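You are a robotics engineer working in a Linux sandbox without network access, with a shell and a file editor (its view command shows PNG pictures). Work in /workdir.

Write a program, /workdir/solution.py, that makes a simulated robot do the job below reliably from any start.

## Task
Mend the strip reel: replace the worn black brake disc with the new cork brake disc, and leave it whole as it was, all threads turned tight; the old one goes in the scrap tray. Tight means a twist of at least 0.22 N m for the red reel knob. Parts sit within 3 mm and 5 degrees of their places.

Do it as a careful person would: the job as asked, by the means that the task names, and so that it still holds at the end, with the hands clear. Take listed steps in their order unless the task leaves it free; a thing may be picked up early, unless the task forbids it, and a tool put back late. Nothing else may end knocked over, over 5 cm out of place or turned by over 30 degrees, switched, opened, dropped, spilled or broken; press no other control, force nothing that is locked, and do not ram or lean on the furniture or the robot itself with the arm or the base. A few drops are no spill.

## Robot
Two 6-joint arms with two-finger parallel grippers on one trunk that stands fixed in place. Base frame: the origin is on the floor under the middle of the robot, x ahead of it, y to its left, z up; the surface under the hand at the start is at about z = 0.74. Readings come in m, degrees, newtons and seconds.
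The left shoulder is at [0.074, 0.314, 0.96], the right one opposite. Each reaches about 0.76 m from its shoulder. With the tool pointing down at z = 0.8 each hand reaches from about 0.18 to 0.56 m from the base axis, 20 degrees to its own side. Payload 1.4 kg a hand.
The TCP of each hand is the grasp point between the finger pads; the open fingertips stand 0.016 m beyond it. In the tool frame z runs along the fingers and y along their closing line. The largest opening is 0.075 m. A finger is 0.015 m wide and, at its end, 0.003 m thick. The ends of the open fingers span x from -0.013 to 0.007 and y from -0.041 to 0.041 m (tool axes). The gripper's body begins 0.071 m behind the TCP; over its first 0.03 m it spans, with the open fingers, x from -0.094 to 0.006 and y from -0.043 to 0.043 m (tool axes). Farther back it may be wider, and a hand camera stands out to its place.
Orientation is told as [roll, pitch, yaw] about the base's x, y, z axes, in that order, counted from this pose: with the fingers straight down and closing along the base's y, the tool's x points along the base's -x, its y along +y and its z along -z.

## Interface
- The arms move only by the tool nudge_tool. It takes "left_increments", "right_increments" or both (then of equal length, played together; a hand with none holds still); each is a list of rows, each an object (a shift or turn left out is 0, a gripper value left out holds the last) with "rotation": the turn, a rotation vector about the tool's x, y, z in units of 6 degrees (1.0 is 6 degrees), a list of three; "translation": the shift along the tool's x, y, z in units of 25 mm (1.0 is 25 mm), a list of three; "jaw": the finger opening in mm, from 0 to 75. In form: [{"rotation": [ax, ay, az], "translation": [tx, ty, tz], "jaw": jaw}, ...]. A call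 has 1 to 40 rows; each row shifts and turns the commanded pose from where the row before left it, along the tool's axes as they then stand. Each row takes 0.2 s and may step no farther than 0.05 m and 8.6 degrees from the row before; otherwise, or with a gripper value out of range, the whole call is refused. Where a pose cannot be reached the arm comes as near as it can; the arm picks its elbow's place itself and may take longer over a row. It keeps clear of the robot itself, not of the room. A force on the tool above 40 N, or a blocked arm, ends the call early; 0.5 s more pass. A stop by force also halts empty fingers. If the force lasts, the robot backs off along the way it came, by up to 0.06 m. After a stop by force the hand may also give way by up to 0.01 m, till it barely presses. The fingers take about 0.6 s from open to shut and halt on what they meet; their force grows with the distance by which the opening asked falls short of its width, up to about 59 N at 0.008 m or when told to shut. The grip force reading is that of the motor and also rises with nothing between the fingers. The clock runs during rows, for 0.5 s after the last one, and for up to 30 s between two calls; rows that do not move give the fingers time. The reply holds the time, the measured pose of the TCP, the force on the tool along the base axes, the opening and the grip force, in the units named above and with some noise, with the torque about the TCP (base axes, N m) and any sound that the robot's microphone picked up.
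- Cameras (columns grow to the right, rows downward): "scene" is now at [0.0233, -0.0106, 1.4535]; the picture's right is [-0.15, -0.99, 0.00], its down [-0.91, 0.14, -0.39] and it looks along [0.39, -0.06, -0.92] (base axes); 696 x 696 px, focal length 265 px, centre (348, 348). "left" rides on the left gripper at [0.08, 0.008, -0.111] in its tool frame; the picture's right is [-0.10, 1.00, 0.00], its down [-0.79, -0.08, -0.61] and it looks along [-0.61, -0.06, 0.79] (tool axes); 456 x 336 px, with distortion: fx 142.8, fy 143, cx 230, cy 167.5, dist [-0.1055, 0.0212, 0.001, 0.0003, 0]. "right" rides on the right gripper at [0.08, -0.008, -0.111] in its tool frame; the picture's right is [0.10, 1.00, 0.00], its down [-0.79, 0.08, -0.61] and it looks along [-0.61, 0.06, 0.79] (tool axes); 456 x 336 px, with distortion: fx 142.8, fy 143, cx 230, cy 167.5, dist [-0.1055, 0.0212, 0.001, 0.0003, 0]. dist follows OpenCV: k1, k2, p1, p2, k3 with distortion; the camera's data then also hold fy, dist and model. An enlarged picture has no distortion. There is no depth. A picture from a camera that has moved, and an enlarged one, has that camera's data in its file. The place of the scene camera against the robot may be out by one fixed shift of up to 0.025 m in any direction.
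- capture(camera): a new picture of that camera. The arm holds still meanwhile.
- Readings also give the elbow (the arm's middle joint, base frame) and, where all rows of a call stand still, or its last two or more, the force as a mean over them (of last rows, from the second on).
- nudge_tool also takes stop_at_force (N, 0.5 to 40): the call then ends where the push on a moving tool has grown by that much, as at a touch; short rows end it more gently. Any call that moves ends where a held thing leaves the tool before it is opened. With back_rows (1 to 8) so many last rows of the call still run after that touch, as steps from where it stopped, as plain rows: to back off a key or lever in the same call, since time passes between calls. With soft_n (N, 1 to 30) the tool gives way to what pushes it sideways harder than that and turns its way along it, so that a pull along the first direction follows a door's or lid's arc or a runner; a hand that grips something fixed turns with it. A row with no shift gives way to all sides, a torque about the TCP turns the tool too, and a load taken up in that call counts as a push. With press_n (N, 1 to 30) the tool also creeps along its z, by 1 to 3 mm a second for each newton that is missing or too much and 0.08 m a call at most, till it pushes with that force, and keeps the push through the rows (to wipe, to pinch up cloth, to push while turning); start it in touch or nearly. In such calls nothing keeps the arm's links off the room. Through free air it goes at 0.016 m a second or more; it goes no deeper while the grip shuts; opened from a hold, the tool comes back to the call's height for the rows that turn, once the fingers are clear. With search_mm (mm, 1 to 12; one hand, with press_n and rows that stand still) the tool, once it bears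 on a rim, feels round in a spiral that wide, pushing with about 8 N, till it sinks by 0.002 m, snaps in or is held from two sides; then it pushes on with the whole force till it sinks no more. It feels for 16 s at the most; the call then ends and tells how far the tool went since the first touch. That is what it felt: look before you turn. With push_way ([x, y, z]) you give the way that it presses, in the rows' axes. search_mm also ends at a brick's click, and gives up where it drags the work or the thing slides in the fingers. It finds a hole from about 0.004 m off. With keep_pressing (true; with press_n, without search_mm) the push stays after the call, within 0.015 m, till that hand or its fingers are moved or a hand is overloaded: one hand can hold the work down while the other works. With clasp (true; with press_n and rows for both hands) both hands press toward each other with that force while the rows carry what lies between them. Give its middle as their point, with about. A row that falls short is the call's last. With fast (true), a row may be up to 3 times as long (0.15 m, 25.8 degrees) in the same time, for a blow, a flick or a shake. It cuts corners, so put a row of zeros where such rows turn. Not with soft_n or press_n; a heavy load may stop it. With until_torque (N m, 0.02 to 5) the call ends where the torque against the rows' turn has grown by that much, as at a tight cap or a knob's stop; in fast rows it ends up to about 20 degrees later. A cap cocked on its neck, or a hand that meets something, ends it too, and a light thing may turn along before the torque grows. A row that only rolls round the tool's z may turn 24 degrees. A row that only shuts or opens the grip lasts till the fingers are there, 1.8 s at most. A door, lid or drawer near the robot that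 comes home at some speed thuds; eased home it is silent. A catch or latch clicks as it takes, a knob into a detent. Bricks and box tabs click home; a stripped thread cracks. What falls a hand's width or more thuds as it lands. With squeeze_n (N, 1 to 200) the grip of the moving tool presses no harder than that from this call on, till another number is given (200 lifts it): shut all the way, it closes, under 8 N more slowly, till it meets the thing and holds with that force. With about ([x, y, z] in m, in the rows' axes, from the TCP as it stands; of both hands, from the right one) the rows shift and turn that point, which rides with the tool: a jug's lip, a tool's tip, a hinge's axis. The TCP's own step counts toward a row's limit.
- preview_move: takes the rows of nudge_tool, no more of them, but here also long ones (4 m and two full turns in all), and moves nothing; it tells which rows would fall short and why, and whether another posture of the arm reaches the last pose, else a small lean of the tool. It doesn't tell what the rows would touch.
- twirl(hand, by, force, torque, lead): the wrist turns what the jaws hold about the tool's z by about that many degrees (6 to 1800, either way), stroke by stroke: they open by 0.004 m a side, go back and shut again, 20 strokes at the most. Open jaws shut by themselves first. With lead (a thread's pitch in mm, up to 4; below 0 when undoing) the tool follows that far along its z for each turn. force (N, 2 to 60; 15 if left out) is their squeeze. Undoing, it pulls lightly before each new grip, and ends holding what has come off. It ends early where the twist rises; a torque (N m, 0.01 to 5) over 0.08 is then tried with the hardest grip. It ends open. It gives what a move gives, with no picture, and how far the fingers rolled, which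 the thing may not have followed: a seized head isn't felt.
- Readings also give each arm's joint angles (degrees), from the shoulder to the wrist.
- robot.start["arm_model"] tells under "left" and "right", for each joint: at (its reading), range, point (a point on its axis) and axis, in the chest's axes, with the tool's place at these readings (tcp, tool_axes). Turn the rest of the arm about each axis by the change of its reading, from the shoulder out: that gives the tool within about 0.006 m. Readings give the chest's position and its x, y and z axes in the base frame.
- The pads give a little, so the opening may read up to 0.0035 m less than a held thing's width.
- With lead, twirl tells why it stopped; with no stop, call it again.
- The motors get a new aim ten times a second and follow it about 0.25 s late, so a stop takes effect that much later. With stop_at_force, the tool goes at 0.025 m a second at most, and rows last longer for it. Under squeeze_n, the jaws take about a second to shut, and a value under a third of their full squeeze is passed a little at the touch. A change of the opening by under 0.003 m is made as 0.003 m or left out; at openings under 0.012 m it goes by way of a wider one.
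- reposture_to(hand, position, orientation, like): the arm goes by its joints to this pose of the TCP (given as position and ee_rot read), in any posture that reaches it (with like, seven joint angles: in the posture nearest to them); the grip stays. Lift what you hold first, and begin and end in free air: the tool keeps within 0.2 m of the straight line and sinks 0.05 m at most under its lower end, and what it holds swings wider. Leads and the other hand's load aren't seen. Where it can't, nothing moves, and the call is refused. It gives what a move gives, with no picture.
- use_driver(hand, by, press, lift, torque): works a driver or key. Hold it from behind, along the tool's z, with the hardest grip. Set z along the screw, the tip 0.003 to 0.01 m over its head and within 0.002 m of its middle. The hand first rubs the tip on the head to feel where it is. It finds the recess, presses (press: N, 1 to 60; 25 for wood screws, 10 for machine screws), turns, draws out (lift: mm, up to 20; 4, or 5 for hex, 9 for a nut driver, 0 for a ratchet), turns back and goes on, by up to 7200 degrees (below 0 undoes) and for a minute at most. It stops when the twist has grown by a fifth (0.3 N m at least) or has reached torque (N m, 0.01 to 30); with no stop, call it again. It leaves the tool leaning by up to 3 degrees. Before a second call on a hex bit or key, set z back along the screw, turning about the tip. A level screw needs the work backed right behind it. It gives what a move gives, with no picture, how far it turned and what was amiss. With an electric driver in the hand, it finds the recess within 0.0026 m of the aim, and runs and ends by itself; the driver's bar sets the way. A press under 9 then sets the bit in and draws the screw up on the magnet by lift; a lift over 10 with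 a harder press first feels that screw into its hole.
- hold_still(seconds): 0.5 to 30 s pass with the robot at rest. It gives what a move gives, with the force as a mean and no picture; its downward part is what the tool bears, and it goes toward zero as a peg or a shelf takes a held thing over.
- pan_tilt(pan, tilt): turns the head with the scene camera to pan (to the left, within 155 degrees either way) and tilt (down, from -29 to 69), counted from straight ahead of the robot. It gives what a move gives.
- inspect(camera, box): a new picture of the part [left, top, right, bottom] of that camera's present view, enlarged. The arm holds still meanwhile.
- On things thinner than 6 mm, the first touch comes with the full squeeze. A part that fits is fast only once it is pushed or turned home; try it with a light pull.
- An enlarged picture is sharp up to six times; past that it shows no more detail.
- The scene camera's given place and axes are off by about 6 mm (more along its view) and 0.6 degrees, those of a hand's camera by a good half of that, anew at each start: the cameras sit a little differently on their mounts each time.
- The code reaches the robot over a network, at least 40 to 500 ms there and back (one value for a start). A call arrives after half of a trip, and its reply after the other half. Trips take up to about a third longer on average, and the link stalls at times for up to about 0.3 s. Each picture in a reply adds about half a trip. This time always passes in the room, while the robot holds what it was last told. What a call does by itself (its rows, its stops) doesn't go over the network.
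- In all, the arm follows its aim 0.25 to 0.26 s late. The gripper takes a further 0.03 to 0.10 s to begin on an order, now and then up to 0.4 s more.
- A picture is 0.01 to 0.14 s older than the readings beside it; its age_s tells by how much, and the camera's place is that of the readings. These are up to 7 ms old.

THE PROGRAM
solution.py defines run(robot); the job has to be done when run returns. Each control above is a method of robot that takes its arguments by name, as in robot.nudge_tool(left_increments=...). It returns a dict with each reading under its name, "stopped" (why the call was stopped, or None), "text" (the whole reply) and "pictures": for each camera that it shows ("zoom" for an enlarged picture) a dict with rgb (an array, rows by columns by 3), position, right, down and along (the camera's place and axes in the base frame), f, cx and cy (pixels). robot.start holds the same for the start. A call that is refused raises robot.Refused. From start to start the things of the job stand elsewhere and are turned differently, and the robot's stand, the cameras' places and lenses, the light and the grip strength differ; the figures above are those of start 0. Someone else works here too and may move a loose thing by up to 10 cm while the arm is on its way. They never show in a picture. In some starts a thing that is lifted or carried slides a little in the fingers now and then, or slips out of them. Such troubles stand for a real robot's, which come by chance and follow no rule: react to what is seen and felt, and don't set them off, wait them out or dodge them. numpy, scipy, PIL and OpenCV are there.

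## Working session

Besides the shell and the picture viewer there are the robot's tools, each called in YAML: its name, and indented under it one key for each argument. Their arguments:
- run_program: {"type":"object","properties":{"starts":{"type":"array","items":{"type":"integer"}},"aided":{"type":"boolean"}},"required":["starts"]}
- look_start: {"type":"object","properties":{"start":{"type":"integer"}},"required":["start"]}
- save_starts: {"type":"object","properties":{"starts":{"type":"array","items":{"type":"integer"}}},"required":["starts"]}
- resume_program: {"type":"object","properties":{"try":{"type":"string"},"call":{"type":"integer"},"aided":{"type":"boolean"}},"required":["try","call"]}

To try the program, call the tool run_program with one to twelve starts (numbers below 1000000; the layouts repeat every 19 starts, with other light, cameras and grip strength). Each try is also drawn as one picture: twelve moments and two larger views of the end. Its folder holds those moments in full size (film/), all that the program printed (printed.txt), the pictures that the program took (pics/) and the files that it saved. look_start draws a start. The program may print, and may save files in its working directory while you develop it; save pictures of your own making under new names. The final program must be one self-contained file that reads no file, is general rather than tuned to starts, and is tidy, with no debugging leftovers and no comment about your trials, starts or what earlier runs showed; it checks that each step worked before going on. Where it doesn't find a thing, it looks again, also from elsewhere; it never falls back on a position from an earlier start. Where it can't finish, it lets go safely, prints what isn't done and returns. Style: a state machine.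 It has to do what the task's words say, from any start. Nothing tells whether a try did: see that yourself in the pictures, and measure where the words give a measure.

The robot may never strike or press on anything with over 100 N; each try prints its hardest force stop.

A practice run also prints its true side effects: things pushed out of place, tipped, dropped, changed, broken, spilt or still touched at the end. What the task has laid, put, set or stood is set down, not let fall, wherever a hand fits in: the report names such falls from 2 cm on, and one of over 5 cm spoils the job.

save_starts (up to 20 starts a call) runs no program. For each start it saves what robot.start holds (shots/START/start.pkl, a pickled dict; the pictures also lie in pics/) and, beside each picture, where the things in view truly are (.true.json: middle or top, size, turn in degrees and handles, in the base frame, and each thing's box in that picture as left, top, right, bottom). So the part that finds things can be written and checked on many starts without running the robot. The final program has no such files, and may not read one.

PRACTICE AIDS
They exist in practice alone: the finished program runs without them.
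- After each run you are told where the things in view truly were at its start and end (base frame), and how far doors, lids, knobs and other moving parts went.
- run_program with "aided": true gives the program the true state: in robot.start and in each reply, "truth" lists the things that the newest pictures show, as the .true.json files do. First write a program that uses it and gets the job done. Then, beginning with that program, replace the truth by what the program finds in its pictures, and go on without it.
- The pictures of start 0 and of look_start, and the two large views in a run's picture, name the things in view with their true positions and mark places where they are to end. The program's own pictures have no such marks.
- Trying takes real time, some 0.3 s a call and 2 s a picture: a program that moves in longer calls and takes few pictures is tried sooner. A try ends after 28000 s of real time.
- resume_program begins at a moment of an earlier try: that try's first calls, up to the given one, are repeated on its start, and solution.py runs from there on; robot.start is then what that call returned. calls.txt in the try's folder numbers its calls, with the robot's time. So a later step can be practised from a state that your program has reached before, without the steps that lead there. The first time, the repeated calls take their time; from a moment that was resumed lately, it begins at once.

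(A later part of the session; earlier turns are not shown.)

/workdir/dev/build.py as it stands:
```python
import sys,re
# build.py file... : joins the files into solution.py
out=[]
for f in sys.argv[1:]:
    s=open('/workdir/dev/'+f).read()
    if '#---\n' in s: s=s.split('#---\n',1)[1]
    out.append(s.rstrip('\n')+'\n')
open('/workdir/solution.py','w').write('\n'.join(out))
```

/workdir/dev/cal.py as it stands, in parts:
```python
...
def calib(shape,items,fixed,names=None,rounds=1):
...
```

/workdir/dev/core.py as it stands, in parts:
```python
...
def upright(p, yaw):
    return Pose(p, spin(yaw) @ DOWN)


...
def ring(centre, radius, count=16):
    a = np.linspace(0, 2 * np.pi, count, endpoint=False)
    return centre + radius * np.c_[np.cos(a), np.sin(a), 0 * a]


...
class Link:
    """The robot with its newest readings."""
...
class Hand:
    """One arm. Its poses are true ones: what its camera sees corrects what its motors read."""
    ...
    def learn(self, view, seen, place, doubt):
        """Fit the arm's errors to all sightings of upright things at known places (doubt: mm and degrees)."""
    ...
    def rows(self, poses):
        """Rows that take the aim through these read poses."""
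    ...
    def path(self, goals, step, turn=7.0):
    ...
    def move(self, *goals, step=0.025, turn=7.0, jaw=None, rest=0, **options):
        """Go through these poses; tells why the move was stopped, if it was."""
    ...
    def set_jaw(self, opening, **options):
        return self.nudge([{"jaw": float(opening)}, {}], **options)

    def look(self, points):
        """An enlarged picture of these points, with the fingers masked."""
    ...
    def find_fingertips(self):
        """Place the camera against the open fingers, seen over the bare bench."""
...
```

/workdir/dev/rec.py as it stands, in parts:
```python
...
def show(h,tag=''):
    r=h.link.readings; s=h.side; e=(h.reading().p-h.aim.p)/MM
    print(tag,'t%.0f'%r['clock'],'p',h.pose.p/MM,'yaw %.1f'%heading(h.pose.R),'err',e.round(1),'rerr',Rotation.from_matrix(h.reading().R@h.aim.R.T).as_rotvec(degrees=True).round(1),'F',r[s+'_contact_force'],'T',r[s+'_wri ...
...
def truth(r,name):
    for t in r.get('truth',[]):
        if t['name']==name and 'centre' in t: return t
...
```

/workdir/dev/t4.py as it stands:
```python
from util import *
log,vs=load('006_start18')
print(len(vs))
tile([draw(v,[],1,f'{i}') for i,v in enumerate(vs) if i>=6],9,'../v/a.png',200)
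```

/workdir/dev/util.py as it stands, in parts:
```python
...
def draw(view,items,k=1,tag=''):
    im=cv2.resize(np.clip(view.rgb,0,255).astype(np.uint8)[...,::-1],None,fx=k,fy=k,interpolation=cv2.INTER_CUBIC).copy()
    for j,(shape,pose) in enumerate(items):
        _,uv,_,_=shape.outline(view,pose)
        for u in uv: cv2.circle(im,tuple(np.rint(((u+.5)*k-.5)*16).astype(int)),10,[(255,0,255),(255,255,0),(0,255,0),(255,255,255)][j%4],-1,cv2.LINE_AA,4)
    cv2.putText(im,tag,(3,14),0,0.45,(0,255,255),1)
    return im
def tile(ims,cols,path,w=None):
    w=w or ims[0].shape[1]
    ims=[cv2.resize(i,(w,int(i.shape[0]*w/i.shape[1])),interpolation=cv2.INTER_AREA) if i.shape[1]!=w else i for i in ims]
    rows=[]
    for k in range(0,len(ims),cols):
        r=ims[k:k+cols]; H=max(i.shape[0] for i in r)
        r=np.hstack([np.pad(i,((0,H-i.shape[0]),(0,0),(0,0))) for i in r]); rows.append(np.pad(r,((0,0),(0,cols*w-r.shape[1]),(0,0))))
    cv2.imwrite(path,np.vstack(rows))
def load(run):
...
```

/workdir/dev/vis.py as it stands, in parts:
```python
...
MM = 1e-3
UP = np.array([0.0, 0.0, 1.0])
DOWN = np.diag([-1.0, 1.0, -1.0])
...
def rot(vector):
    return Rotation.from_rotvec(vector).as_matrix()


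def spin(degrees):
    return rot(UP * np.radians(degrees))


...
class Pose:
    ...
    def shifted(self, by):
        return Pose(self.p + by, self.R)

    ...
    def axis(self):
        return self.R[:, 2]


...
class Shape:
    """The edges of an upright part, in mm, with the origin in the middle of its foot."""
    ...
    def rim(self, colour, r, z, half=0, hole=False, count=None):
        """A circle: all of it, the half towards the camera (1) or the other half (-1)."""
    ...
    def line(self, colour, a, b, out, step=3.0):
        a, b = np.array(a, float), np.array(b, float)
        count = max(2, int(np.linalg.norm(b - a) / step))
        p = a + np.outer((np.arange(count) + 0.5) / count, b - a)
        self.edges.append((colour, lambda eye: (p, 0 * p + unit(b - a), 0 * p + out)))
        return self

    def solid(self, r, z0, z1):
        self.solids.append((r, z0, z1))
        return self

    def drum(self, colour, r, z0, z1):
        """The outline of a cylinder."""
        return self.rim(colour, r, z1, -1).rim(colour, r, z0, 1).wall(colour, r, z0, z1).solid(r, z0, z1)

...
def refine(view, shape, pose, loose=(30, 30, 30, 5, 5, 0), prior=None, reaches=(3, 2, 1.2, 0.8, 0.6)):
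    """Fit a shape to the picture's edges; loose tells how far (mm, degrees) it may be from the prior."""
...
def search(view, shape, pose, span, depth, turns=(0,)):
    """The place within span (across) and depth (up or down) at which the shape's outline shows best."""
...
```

View /workdir/v/a.png

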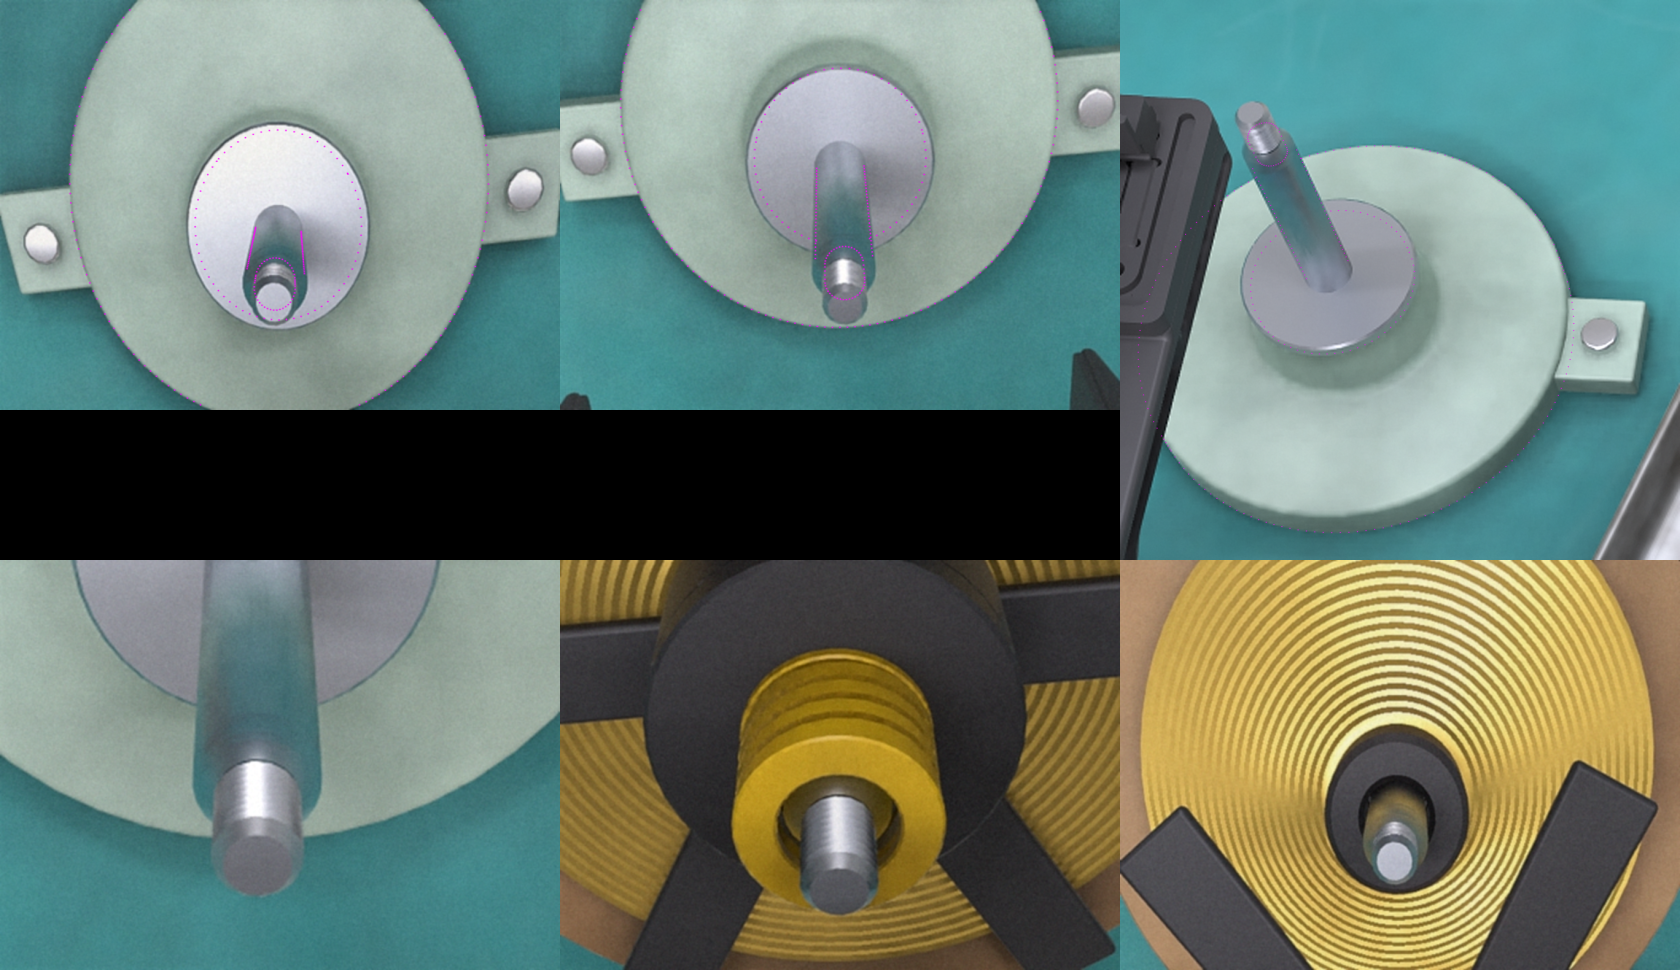

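```bash
cd /workdir/dev; cat > t5.py <<'EOF'
from cal import *
log,vs=load('006_start18')
def go(title,S,ids,init,fixed,span=0.015,show=(),turns=(0,)):
    print(title); items=[]
    for i in ids:
        v=vs[i]; p0=init(v) if callable(init) else init
        if v.name=='scene': p0=p0.shifted([0.004,0.006,-0.002])
        p=search(v,S,p0,span,0.008,turns); items.append((v,p))
    P=calib(S,items,fixed)
    for i,(p,q) in zip(ids,P):
        print('   ',i,p.p/MM,np.degrees(p.axis[:2]),'%.2f'%q)
        if i in show: ims.append(draw(vs[i],[(S,p)],2))
    return P
ims=[]
C=np.array([.427,.23,0])
S=Shape().drum('warm',54,0,10).drum('steel',21,34,36).solid(6,36,108)
P=go('base',S,(50,51,56,57,58,60,54),Pose(C+UP*.74),{0:(1e-3,1),1:(1,1e-3),3:(1,1e-3)},show=(57,))
S=Shape().drum('warm',54,0,10).drum('dark',27,36,47).solid(6,36,108)
P=go('base+disc',S,(45,46,43),Pose(C+UP*.74),{3:(1e-3,1e-3)},show=(46,))
S=Shape().drum('warm',70,0,2.5).rim('yellow',55,7,-1).rim('yellow',55,2.5,1).drum('dark',15,7,25).solid(6,25,62)
P=go('reel',S,(34,35,28,32,44,42,38),lambda v: {44:Pose([.289,.477,.74]),42:Pose([.29,.472,.866]),38:Pose([.428,.229,.865])}.get(vs.index(v),Pose(C+UP*.787)),{0:(1e-3,1),1:(1e-3,1e-3)},show=(34,))
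def keeper(S,z):
    S.drum('dark',23,z,z+23)
    for a in range(6):
        R=spin(60*a+90)
        for s in(-1,1): S.line('dark',R@[27,7*s,z+1.5],R@[66,7*s,z+1.5],R@[0,s,0])
        S.line('dark',R@[68,-6,z+1.5],R@[68,6,z+1.5],R@[1,0,0])
    return S
S=keeper(Shape().drum('warm',70,0,2.5),8).solid(6,31,62); S.turns=5
P=go('reel+keeper',S,(23,24,17,21),Pose(C+UP*.787),{0:(1e-3,1e-3),1:(1e-3,1e-3)},show=(23,))
tile(ims,2,'../v/a.png',600)
EOF
python3 t5.py | awk '!/^(1[2-9]|2[0-9]) dark/'
```

```text
base
0 warm n 660 dr 0.00(0.00) dz -0.82(0.52) mad 0.07
1 warm n 106 dr 0.01(0.09) dz 0.00(0.00) mad 0.18
2 warm n 29 dr 0.12(0.09) dz 0.00(1.00) mad 0.09
3 steel n 208 dr -0.02(0.06) dz -0.00(0.00) mad 0.24
4 steel n 145 dr -0.08(0.08) dz -0.12(0.23) mad 0.14
5 steel n 13 dr 0.03(0.11) dz -0.00(1.00) mad 0.08
    50 [428.15 230.14 743.28] [ 0.24 -0.06] 0.90
    51 [428.05 230.12 743.29] [ 0.17 -0.  ] 0.86
    56 [425.68 231.18 743.47] [ 0.6  -0.12] 0.79
    57 [425.53 231.16 743.5 ] [ 0.44 -0.09] 0.77
    58 [426.34 231.   742.1 ] [ 0.31 -0.12] 0.89
    60 [425.42 229.16 743.14] [ 0.63 -0.12] 0.78
    54 [423.62 242.79 740.44] [0.35 0.28] 0.65
base+disc
0 warm n 244 dr 0.89(0.12) dz -0.14(0.47) mad 0.09
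1 warm n 88 dr 0.93(0.13) dz 0.51(0.27) mad 0.18
2 warm n 20 dr 1.02(0.12) dz 0.00(1.00) mad 0.13
3 dark n 120 dr -0.00(0.00) dz -0.00(0.00) mad 0.08
4 dark n 103 dr -0.09(0.09) dz 1.01(0.28) mad 0.14
5 dark n 30 dr -0.10(0.08) dz -0.00(1.00) mad 0.21
    45 [425.5  230.47 743.81] [0.78 0.23] 0.67
    46 [427.63 230.3  738.84] [-0.67 -0.09] 0.66
    43 [422.96 242.27 741.65] [0.82 0.38] 0.64
reel
0 warm n 625 dr 0.00(0.00) dz -0.27(0.32) mad 0.11
1 warm n 150 dr -0.00(0.00) dz 0.00(0.00) mad 0.12
2 warm n 1 dr 0.01(0.20) dz 0.00(1.00) mad 0.00
3 yellow n 552 dr 1.03(0.05) dz -0.16(0.30) mad 0.15
4 yellow n 127 dr 1.05(0.07) dz 0.08(0.18) mad 0.14
5 dark n 119 dr -0.07(0.07) dz -1.77(0.27) mad 0.25
6 dark n 131 dr -0.06(0.07) dz -0.48(0.23) mad 0.07
7 dark n 90 dr -0.05(0.04) dz -0.00(1.00) mad 0.13
    34 [426.83 230.22 786.93] [-0.01 -0.02] 0.63
    35 [425.48 230.32 791.21] [0.62 0.08] 0.74
    28 [428.88 230.23 786.9 ] [ 0.31 -0.11] 0.54
    32 [426.74 245.2  781.61] [ 0.03 -1.11] 0.41
    44 [292.54 471.06 742.17] [-0.15 -0.62] 0.68
    42 [291.03 469.47 866.11] [-0.31  0.04] 0.65
    38 [428.63 228.94 864.88] [-0.41  0.06] 0.63
reel+keeper
0 warm n 363 dr 0.00(0.00) dz -0.00(0.00) mad 0.14
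1 warm n 82 dr -0.00(0.00) dz 0.00(0.00) mad 0.30
2 warm n 1 dr 0.08(0.20) dz 0.00(1.00) mad 0.02
3 dark n 117 dr 0.09(0.08) dz -0.72(0.22) mad 0.35
4 dark n 101 dr -0.34(0.12) dz -0.97(0.28) mad 1.03
5 dark n 56 dr 0.03(0.08) dz 0.00(1.00) mad 1.48
6 dark n 43 dr 0.03(0.73) dz 0.31(0.30) mad 0.10
7 dark n 43 dr -0.05(0.68) dz -1.19(0.31) mad 0.11
8 dark n 8 dr -0.00(0.33) dz 0.01(0.96) mad 0.04
9 dark n 43 dr -0.35(0.51) dz 0.41(0.25) mad 0.11
10 dark n 42 dr 0.04(0.46) dz -1.18(0.24) mad 0.13
11 dark n 7 dr 0.02(0.16) dz -0.20(0.78) mad 0.04
    23 [426.71 229.41 786.91] [-0.   -0.27] 0.84
    24 [427.04 229.4  786.41] [-0.12 -0.22] 0.75
    17 [428.7  230.21 787.07] [ 0.14 -0.39] 0.87
    21 [431.81 247.65 773.5 ] [-0.44  0.34] 0.60
```

View /workdir/v/a.png

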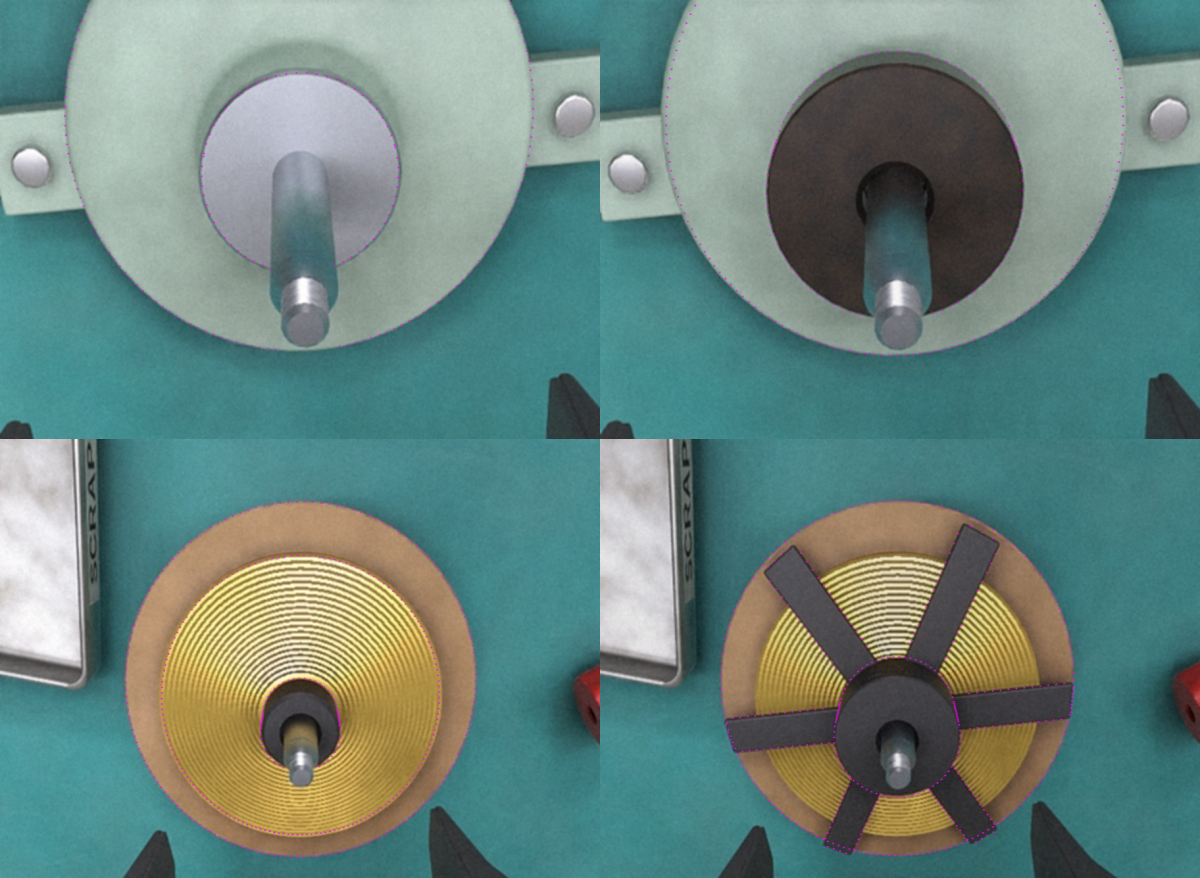

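```bash
cd /workdir/dev
cat > e3.py <<'EOF'
#---
FL=Shape().drum('warm',70,0,2.5).solid(19,51,71).solid(22,8,31)
def run(robot):
    link=Link(robot); L=Hand(link,'left'); R=Hand(link,'right')
    k=np.array(truth(robot.start,'red reel knob')['centre']); base=np.r_[k[:2],0.787]
    L.move(upright([0.33,0.38,0.93],0),upright([0.33,0.38,0.84],0))
    L.find_fingertips()
    L.move(upright([0.33,0.38,0.9],0))
    def see():
        v=L.look(ring(base,0.09)); p=search(v,FL,Pose(base),0.025,0.012); p,q=refine(v,FL,p)
        return L.learn(v,p,base,(.8,.8,.5,.25))
    for d,yaw in [([-0.03,0,.05],0),([0.02,0,.05],0),([0,0,.045],-70),([0,0,.045],60),([0,0,.04],0)]:
        L.move(upright(k+d,yaw),rest=2); p=see()
    at=lambda z,yaw=0,d=(0,0): upright([k[0]+d[0],k[1]+d[1],z],yaw)
    L.move(at(0.89,-80)); show(L,'air')
    for i in range(4):
        L.move(at(0.89,70)); L.move(at(0.89,-80)); show(L,'air')
    print(L.rows(L.path([at(0.89,70)],0.025))[:2])
    z=0.854
    L.move(at(z,-80),jaw=50)
    for i in range(3):
        L.set_jaw(33); show(L,'shut')
        L.move(at(z,70)); show(L,'turned')
        L.set_jaw(50); show(L,'open')
        L.move(at(z,-80)); show(L,'back')
    for i in range(3):
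        L.set_jaw(33); L.move(at(z,70)); L.move(at(z+0.004,70),rest=2); L.move(at(z,70),jaw=50,rest=2); L.move(at(z,-80)); show(L,'with pull')
EOF
python3 build.py vis.py core.py e3.py rec.py
```

```text
(no output)
```

run_program:
  starts: [18]
  aided: true

```text
start 18: the program ran to its end; ended at 164 s after 50 calls; force stops 0; side effects: none; picture: runs/007_start18/film.png
truly, at the start (base frame, m): new cork brake disc middle [0.378, -0.027, 0.745], turned 42.0 degrees; brass coil reel middle [0.427, 0.23, 0.799], turned -90.0 degrees; black star keeper middle [0.427, 0.23, 0.806], turned -90.0 degrees; yellow brake spring middle [0.427, 0.23, 0.828], turned -90.0 degrees; red reel knob middle [0.427, 0.23, 0.848], turned -90.0 degrees; scrap tray top [0.341, 0.108, 0.744], turned 163.0 degrees; yellow plug middle [0.335, -0.442, 0.747], turned 1.0 degrees; white plug middle [0.251, -0.442, 0.747], turned 1.0 degrees; scrap tray middle [0.341, 0.108, 0.752], turned 163.0 degrees
truly, at the end (base frame, m): new cork brake disc middle [0.378, -0.027, 0.745], turned 42.0 degrees; brass coil reel middle [0.427, 0.23, 0.799], turned -90.0 degrees; black star keeper middle [0.427, 0.23, 0.806], turned -90.0 degrees; yellow brake spring middle [0.427, 0.23, 0.828], turned -90.0 degrees; red reel knob middle [0.427, 0.23, 0.851], turned 60.0 degrees; scrap tray top [0.341, 0.108, 0.744], turned 163.0 degrees; scrap tray middle [0.341, 0.108, 0.752], turned 163.0 degrees; yellow plug middle [0.335, -0.442, 0.747], turned 1.0 degrees; white plug middle [0.251, -0.442, 0.747], turned 1.0 degrees; strip reel leaflet middle [0.72, 0.138, 0.873], turned -74.0 degrees
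1.5, -0.5, -0.3] T [0.0, -0.01, 0.01] w 75.0 0.0 
[{'translation': [-0.016443397409011684, 0.00025068360685276403, -0.01856440085671096], 'rotation': [0.007981558004539086, -0.00983453962965645, -1.1363011489406383]}, {'translation': [-0.016639561583980944, -9.840270775995918e-06, -0.017552420034370186], 'rotation': [0.009164825539444522, -0.010526784468112659, -1.1362711149111708]}]
shut t76 p [426.64 233.27 854.5 ] yaw -79.9 err [-0.4  3.2  0.5] rerr [-0.1  0.4  0.1] F [0.0, 0.0, 1.4] T [-0.02, 0.16, 0.05] w 36.7 41.1 
turned t81 p [427.21 228.28 855.41] yaw 69.5 err [ 0.3 -1.7  1.4] rerr [-1.6  0.5 -0.4] F [-2.7, -3.0, 1.8] T [0.03, -0.25, -0.02] w 36.6 41.0 
open t83 p [427.3  232.96 853.08] yaw 69.7 err [ 0.3  2.9 -0.9] rerr [-0.5  0.3 -0.3] F [0.9, -0.1, -0.3] T [-0.01, 0.01, -0.01] w 49.6 0.0 
back t88 p [428.43 233.48 853.27] yaw -79.8 err [ 1.4  3.4 -0.7] rerr [0.1 0.4 0.2] F [1.3, -0.3, -0.4] T [0.03, -0.01, 0.02] w 49.6 0.0 
shut t90 p [426.53 233.37 852.9 ] yaw -79.9 err [-0.5  3.3 -1.1] rerr [0.  0.3 0.1] F [1.3, -0.2, 0.9] T [-0.02, 0.22, 0.02] w 37.1 46.3 
turned t96 p [427.21 227.98 854.08] yaw 69.3 err [ 0.3 -2.   0.1] rerr [-1.7  0.2 -0.5] F [0.5, -2.8, 0.4] T [-0.09, -0.14, -0.05] w 36.9 46.1 
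open t97 p [428.21 234.07 853.46] yaw 69.8 err [ 1.2  4.  -0.5] rerr [-0.3  0.  -0.2] F [1.1, 0.2, -0.7] T [-0.01, -0.01, 0.01] w 50.0 0.0 
back t102 p [428.64 234.39 853.  ] yaw -79.9 err [ 1.6  4.3 -1. ] rerr [0.1 0.2 0.1] F [1.7, -0.4, 0.5] T [0.0, -0.02, -0.01] w 50.0 0.0 
shut t104 p [426.35 234.58 853.01] yaw -80.2 err [-0.7  4.5 -1. ] rerr [-0.2  0.6 -0.2] F [2.4, -0.5, 0.2] T [-0.03, 0.34, -0.02] w 36.6 31.4 
turned t110 p [427.06 226.96 854.38] yaw 69.3 err [ 0.2 -3.   0.4] rerr [-2.4  0.3 -0.5] F [2.4, -3.1, -0.2] T [-0.16, 0.07, -0.04] w 36.6 32.4 
open t111 p [429.02 234.47 852.94] yaw 69.8 err [ 2.   4.4 -1. ] rerr [-0.3 -0.1 -0.2] F [1.3, 0.5, -0.3] T [0.0, -0.02, 0.01] w 49.5 0.0 
back t117 p [428.65 235.82 853.19] yaw -79.7 err [ 1.6  5.7 -0.8] rerr [0.  0.4 0.3] F [0.3, -1.0, 0.4] T [0.04, 0.0, 0.01] w 49.5 0.1 
with pull t132 p [428.96 236.73 852.71] yaw -79.7 err [ 1.9  6.6 -1.3] rerr [0.1 0.2 0.3] F [1.7, -0.7, 0.1] T [0.0, 0.0, 0.01] w 50.3 0.0 
with pull t148 p [428.66 237.04 852.71] yaw -79.7 err [ 1.6  6.9 -1.3] rerr [0.  0.3 0.3] F [1.5, 0.2, -0.2] T [-0.01, -0.04, 0.01] w 49.8 0.0 
with pull t164 p [429.36 237.54 852.91] yaw -79.7 err [ 2.3  7.4 -1.1] rerr [0.  0.3 0.3] F [-0.9, -0.4, 0.2] T [0.01, 0.01, 0.02] w 50.2 0.0
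```

```bash
cd /workdir; head -5 runs/007_start18/printed.txt | cut -c1-110; cd dev; cat > t6.py <<'EOF'
from util import *
from vis import *
log,vs=load('007_start18')
def rd(r): return Pose(r['left_position'],Rotation.from_euler('xyz',r['left_ee_rot'],degrees=True).as_matrix()@DOWN)
st=pickle.load(open('../shots/18/start.pkl','rb'))
for mode in['pre','post','mid','r2','r3','r1mm']:
    T=rd(st); out=[]
    for n,a,r in log:
        if n!='nudge_tool': continue
        for row in a['left_increments']:
            t=np.array(row.get('translation',[0,0,0.])); w=np.array(row.get('rotation',[0,0,0.]))
            if mode=='r2': t,w=t.round(2),w.round(2)
            if mode=='r3': t,w=t.round(3),w.round(3)
            t=t*.025; w=np.radians(w*6)
            d=T.R@rot(w*{'post':1,'mid':.5}.get(mode,0))@t
            if mode=='r1mm': d=d.round(4)
            T=Pose(T.p+d,T.R@rot(w))
        out.append((rd(r).p-T.p)/MM)
    print(mode,np.array(out)[[0,2,4,5,6,7,9,11,13,15,19,23,27,-1],1].round(1))
EOF
python3 t6.py
```

```text
air t29 p [427.46 230.01 888.68] yaw -79.8 err [ 0.5  0.  -1.3] rerr [-0.1  0.2  0.2] F [0.6, 0.8, -0.2] T [0.
air t40 p [427.24 230.34 888.87] yaw -79.5 err [ 0.3  0.3 -1.1] rerr [0.1 0.3 0.5] F [0.2, -1.0, 0.9] T [-0.02
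air t51 p [427.67 231.84 889.81] yaw -79.8 err [ 0.7  1.8 -0.2] rerr [0.  0.2 0.2] F [2.0, -0.4, 0.3] T [-0.01
air t62 p [427.66 232.36 888.89] yaw -79.7 err [ 0.7  2.3 -1.1] rerr [0.1 0.4 0.3] F [1.1, -0.7, 0.1] T [0.03,
air t72 p [428.18 233.15 889.13] yaw -80.0 err [ 1.2  3.1 -0.9] rerr [-0.1  0.2 -0. ] F [1.5, -0.5, -0.3] T [0
pre [ 0.1 -1.5  0.   0.   0.3  0.   0.3  1.8  2.3  3.1  2.9  4.   4.4  7.4]
post [  0.2  -1.4  -2.4  -3.1  -3.1  -3.8  -5.   -5.   -6.   -6.7  -7.6  -8.   -9.1 -11.3]
mid [ 0.2 -1.4 -1.2 -1.5 -1.4 -1.9 -2.4 -1.6 -1.9 -1.8 -2.4 -2.  -2.4 -2. ]
r2 [-0.3 -1.4  0.5  0.4  1.   0.6  1.6  3.8  5.1  6.6  6.6  8.4  9.6 14.9]
r3 [ 0.1 -1.5  0.   0.   0.3 -0.   0.2  1.7  2.2  3.   2.8  3.9  4.3  7.2]
r1mm [ 0.2 -1.6 -0.  -0.1  0.1 -0.2  0.1  1.6  2.1  2.9  2.8  3.9  4.3  7.2]
```

```bash
cd /workdir; ls dev; cat dev/build.py; cat dev/vis.py
```

```text
base0.py
build.py
cal.py
core.py
e1.py
e2.py
e3.py
kin0.py
mont.py
rec.py
t1.py
t2.py
t3.py
t4.py
t5.py
t6.py
util.py
vis.py
import sys,re
# build.py file... : joins the files into solution.py
out=[]
for f in sys.argv[1:]:
    s=open('/workdir/dev/'+f).read()
    if '#---\n' in s: s=s.split('#---\n',1)[1]
    out.append(s.rstrip('\n')+'\n')
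open('/workdir/solution.py','w').write('\n'.join(out))
import cv2
import numpy as np
from scipy.ndimage import gaussian_filter1d
from scipy.spatial.transform import Rotation

MM = 1e-3
UP = np.array([0.0, 0.0, 1.0])
DOWN = np.diag([-1.0, 1.0, -1.0])


def unit(v):
    return v / np.linalg.norm(v, axis=-1, keepdims=True)


def rot(vector):
    return Rotation.from_rotvec(vector).as_matrix()


def spin(degrees):
    return rot(UP * np.radians(degrees))


def swing(a, b):
    """The smallest rotation that takes direction a to direction b."""
    axis = np.cross(a, b)
    sine = np.linalg.norm(axis)
    return np.eye(3) if sine < 1e-9 else rot(axis / sine * np.arctan2(sine, a @ b))


def angle(a, b):
    return np.degrees(np.arctan2(np.linalg.norm(np.cross(a, b)), a @ b))


class Pose:
    def __init__(self, p, R=None):
        self.p = np.array(p, float)
        self.R = np.eye(3) if R is None else np.array(R, float)

    def __matmul__(self, other):
        return Pose(self.p + self.R @ other.p, self.R @ other.R)

    def inv(self):
        return Pose(-self.R.T @ self.p, self.R.T)

    def apply(self, points):
        return np.asarray(points) @ self.R.T + self.p

    def shifted(self, by):
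        return Pose(self.p + by, self.R)

    @property
    def axis(self):
        return self.R[:, 2]


class View:
    """An undistorted picture with its camera."""

    def __init__(self, picture):
        self.rgb = picture["rgb"].astype(np.float32)
        axes = np.array([picture["right"], picture["down"], picture["along"]]).T
        self.camera = Pose(picture["position"], Rotation.from_matrix(axes).as_matrix())
        self.f = picture["f"]
        self.centre = np.array([picture["cx"], picture["cy"]]) - 0.5
        self.free = np.ones(self.rgb.shape[:2], np.uint8)
        self.maps = {}

    def project(self, points):
        q = (points - self.camera.p) @ self.camera.R
        return q[..., :2] / np.maximum(q[..., 2:], 1e-3) * self.f + self.centre

    def rays(self, uv):
        q = (np.asarray(uv, float) - self.centre) / self.f
        return np.concatenate([q, np.ones_like(q[..., :1])], -1) @ self.camera.R.T

    def on_plane(self, uv, z):
        rays = self.rays(uv)
        return self.camera.p + rays * (z - self.camera.p[2]) / rays[..., 2:]

    def scale(self, point):
        """Pixels to a metre at this point."""
        return self.f / max((point - self.camera.p) @ self.camera.axis, 0.02)

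    def shows(self, uv, margin=3):
        h, w = self.free.shape
        ij = np.rint(uv).astype(int)
        inside = (ij >= margin).all(-1) & (ij[..., 0] < w - margin) & (ij[..., 1] < h - margin)
        return inside & (self.free[np.clip(ij[..., 1], 0, h - 1), np.clip(ij[..., 0], 0, w - 1)] > 0)

    def map(self, name):
        """A colour measure that is high on one kind of surface, whatever the light."""
        if name not in self.maps:
            r, g, b = cv2.split(cv2.GaussianBlur(self.rgb, (0, 0), 0.7))
            total = r + g + b + 25
            self.maps[name] = {
                "warm": lambda: 4.0 * (r - g) / total,
                "red": lambda: 2.5 * np.maximum((r - g) / total, 0.1),
                "yellow": lambda: 3.0 * (np.minimum(r, g) - b) / total,
                "steel": lambda: 6.0 * np.minimum((r + b - 2 * g) / total, 0.04),
                "dark": lambda: -np.log(np.maximum(r, g) + 12),
                "light": lambda: np.log(r + 12),
            }[name]()
        return self.maps[name]


def sample(image, uv):
    uv = uv.astype(np.float32)
    flat = uv.reshape(uv.shape[0], -1, 2)
    out = cv2.remap(image, flat[..., 0], flat[..., 1], cv2.INTER_LINEAR, borderMode=cv2.BORDER_REPLICATE)
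    return out.reshape(uv.shape[:-1] + image.shape[2:])


class Shape:
    """The edges of an upright part, in mm, with the origin in the middle of its foot."""

    def __init__(self):
        self.edges, self.solids = [], []

    def rim(self, colour, r, z, half=0, hole=False, count=None):
        """A circle: all of it, the half towards the camera (1) or the other half (-1)."""
        def points(eye):
            a = np.linspace(0, 2 * np.pi, count or int(np.clip(3 * r, 40, 160)), endpoint=False)
            out = np.c_[np.cos(a), np.sin(a), 0 * a]
            out = out[half * (out @ eye - r) >= 0]
            return out * r + UP * z, np.cross(UP, out), -out if hole else out
        self.edges.append((colour, points))
        return self

    def wall(self, colour, r, z0, z1):
        def points(eye):
            far = np.hypot(*eye[:2])
            a = np.arctan2(eye[1], eye[0]) + np.array([-1, 1]) * np.arccos(min(r / far, 1))
            z = np.arange(z0 + 1, z1 - 0.9, 2.0) if far > 1.3 * r else np.zeros(0)
            out = np.repeat(np.c_[np.cos(a), np.sin(a), 0 * a], len(z), 0)
            return out * r + np.outer(np.tile(z, 2), UP), 0 * out + UP, out
        self.edges.append((colour, points))
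        return self

    def line(self, colour, a, b, out, step=3.0):
        a, b = np.array(a, float), np.array(b, float)
        count = max(2, int(np.linalg.norm(b - a) / step))
        p = a + np.outer((np.arange(count) + 0.5) / count, b - a)
        self.edges.append((colour, lambda eye: (p, 0 * p + unit(b - a), 0 * p + out)))
        return self

    def solid(self, r, z0, z1):
        self.solids.append((r, z0, z1))
        return self

    def drum(self, colour, r, z0, z1):
        """The outline of a cylinder."""
        return self.rim(colour, r, z1, -1).rim(colour, r, z0, 1).wall(colour, r, z0, z1).solid(r, z0, z1)

    def hides(self, points, eye):
        hidden = np.zeros(len(points), bool)
        ray = eye - points
        nearest = -(points[:, :2] * ray[:, :2]).sum(1) / (ray[:, :2] ** 2).sum(1)
        for r, z0, z1 in self.solids:
            t0, t1 = (np.maximum((z - points[:, 2]) / ray[:, 2], 0) for z in (z0, z1))
            across = points[:, :2] + np.clip(nearest, t0, t1)[:, None] * ray[:, :2]
            hidden |= (t1 > 0.004) & (np.linalg.norm(across, axis=1) < r - 0.3)
        return hidden

    def outline(self, view, pose):
        """The edge points in sight, with their normals in the picture and their colour measures."""
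        eye = pose.inv().apply(view.camera.p) / MM
        found = [make(eye) for _, make in self.edges]
        points, along, out = (np.concatenate(x) for x in zip(*found))
        edge = np.repeat(np.arange(len(found)), [len(x[0]) for x in found])
        uv, ahead, aside = (view.project(pose.apply(p * MM)) for p in (points, points + 0.1 * along, points + 0.1 * out))
        normal = unit((ahead - uv)[:, ::-1] * [1, -1] + 1e-12)
        normal *= np.sign((normal * (aside - uv)).sum(1))[:, None]
        keep = view.shows(uv) & ~self.hides(points, eye)
        return points[keep] * MM, uv[keep], normal[keep], edge[keep]


def find_edges(view, shape, uv, normal, edge, reach):
    """How far along each normal the expected change of colour lies, and how strong it is."""
    t = np.arange(-np.ceil(reach) - 3, np.ceil(reach) + 3.1, 0.5)
    side = normal[:, ::-1] * [1, -1]
    grid = (uv[:, None, None] + t[:, None, None] * normal[:, None, None]
            + np.array([-1.2, 0, 1.2])[:, None] * side[:, None, None])
    colours = np.array([c for c, _ in shape.edges])[edge]
    profile = np.zeros(grid.shape[:2], np.float32)
    for colour in set(colours):
        profile[colours == colour] = sample(view.map(colour), grid[colours == colour]).mean(2)
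    fall = -8 * gaussian_filter1d(profile, 1.6, axis=1, order=1)
    best = np.argmax(np.minimum(fall, 0.6 + 0.1 * fall) * np.exp(-0.5 * (t / reach) ** 2) * (abs(t) <= reach), 1)
    rows = np.arange(len(uv))
    strength = fall[rows, best]
    rgb = sample(view.rgb, grid).mean(2)
    change = np.linalg.norm(gaussian_filter1d(rgb, 1.6, axis=1, order=1), axis=2)
    peak = np.argmax(change * (abs(t - t[best][:, None]) <= 1.6), 1).clip(1, len(t) - 2)
    a, b, c = (change[rows, peak + k] for k in (-1, 0, 1))
    strength[(b < a) | (b < c)] = 0
    return t[peak] + 0.25 * (a - c) / np.minimum(a - 2 * b + c, -1e-6), strength


def nudged(pose, x):
    return Pose(pose.p + x[:3] * MM, rot(np.radians(x[3:])) @ pose.R)


def refine(view, shape, pose, loose=(30, 30, 30, 5, 5, 0), prior=None, reaches=(3, 2, 1.2, 0.8, 0.6)):
    """Fit a shape to the picture's edges; loose tells how far (mm, degrees) it may be from the prior."""
    prior = prior or pose
    stiff = 1 / np.maximum(loose, 1e-3)
    x = np.r_[(pose.p - prior.p) / MM, np.degrees(Rotation.from_matrix(pose.R @ prior.R.T).as_rotvec())]
    share = 0.0
    for reach in reaches:
        pose = nudged(prior, x)
        points, uv, normal, edge = shape.outline(view, pose)
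        if len(points) < 12:
            return pose, 0.0
        reach = max(2.0, reach * MM * view.scale(pose.p))
        offset, strength = find_edges(view, shape, uv, normal, edge, reach)
        seen = (normal * uv).sum(1) + offset
        trust = np.clip((strength - 0.06) / 0.15, 0, 1)

        def misses(y):
            return (normal * view.project(nudged(prior, y).apply(points))).sum(1) - seen

        for width in (0.6, 0.35, 0.22, 0.22):
            miss = misses(x)
            slope = np.stack([(misses(x + 0.01 * e) - miss) / 0.01 for e in np.eye(6)], 1)
            weight = trust / (1 + (miss / max(0.5, width * reach)) ** 2) ** 2
            x = x - np.linalg.solve(slope.T @ (slope * weight[:, None]) + np.diag(stiff ** 2),
                                    slope.T @ (weight * miss) + stiff ** 2 * x)
        share = np.mean((abs(misses(x)) < 1.3) & (trust > 0.3))
    return nudged(prior, x), share


def search(view, shape, pose, span, depth, turns=(0,)):
    """The place within span (across) and depth (up or down) at which the shape's outline shows best."""
    pixels = view.scale(pose.p)
    step = max(span / 22, 1.5 / pixels)
    blur = max(1.0, 0.6 * step * pixels)
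    across = np.arange(-span, span + step / 2, step)
    sight = unit(view.camera.p - pose.p)
    shifts = np.stack(np.meshgrid(across, across, [0.0]), -1).reshape(-1, 3)
    slopes = {}
    for colour in {c for c, _ in shape.edges}:
        image = cv2.GaussianBlur(view.map(colour), (0, 0), blur)
        slopes[colour] = np.dstack([cv2.Sobel(image, -1, 1, 0), cv2.Sobel(image, -1, 0, 1)]) * (blur * 2.5 / 8)
    best = (-1.0, pose)
    for turn in turns:
        for lift in np.linspace(-depth, depth, 2 * int(depth / 0.004) + 1):
            start = Pose(pose.p + sight * lift / sight[2], pose.R @ spin(turn))
            points, _, normal, edge = shape.outline(Unbounded(view), start)
            pick = np.linspace(0, len(points) - 1, min(len(points), 110)).astype(int)
            uv = view.project(start.apply(points[pick]) + shifts[:, None])
            colours = np.array([c for c, _ in shape.edges])[edge[pick]]
            match = np.zeros(uv.shape[:2])
            for colour in set(colours):
                own = colours == colour
                slope = sample(slopes[colour], uv[:, own])
                size = np.linalg.norm(slope, axis=2) + 1e-6
                facing = np.maximum(-(slope * normal[pick][own]).sum(2) / size, 0)
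                match[:, own] = facing ** 6 * size / (size + 0.25)
            shown = view.shows(uv)
            score = (match * shown).sum(1) / np.maximum(shown.sum(1), 0.6 * len(pick))
            if score.max() > best[0]:
                best = (score.max(), start.shifted(shifts[score.argmax()]))
    return best[1]


class Unbounded:
    """A view's camera without the picture's borders."""

    def __init__(self, view):
        self.camera, self.project = view.camera, view.project

    def shows(self, uv):
        return np.ones(uv.shape[:-1], bool)
```

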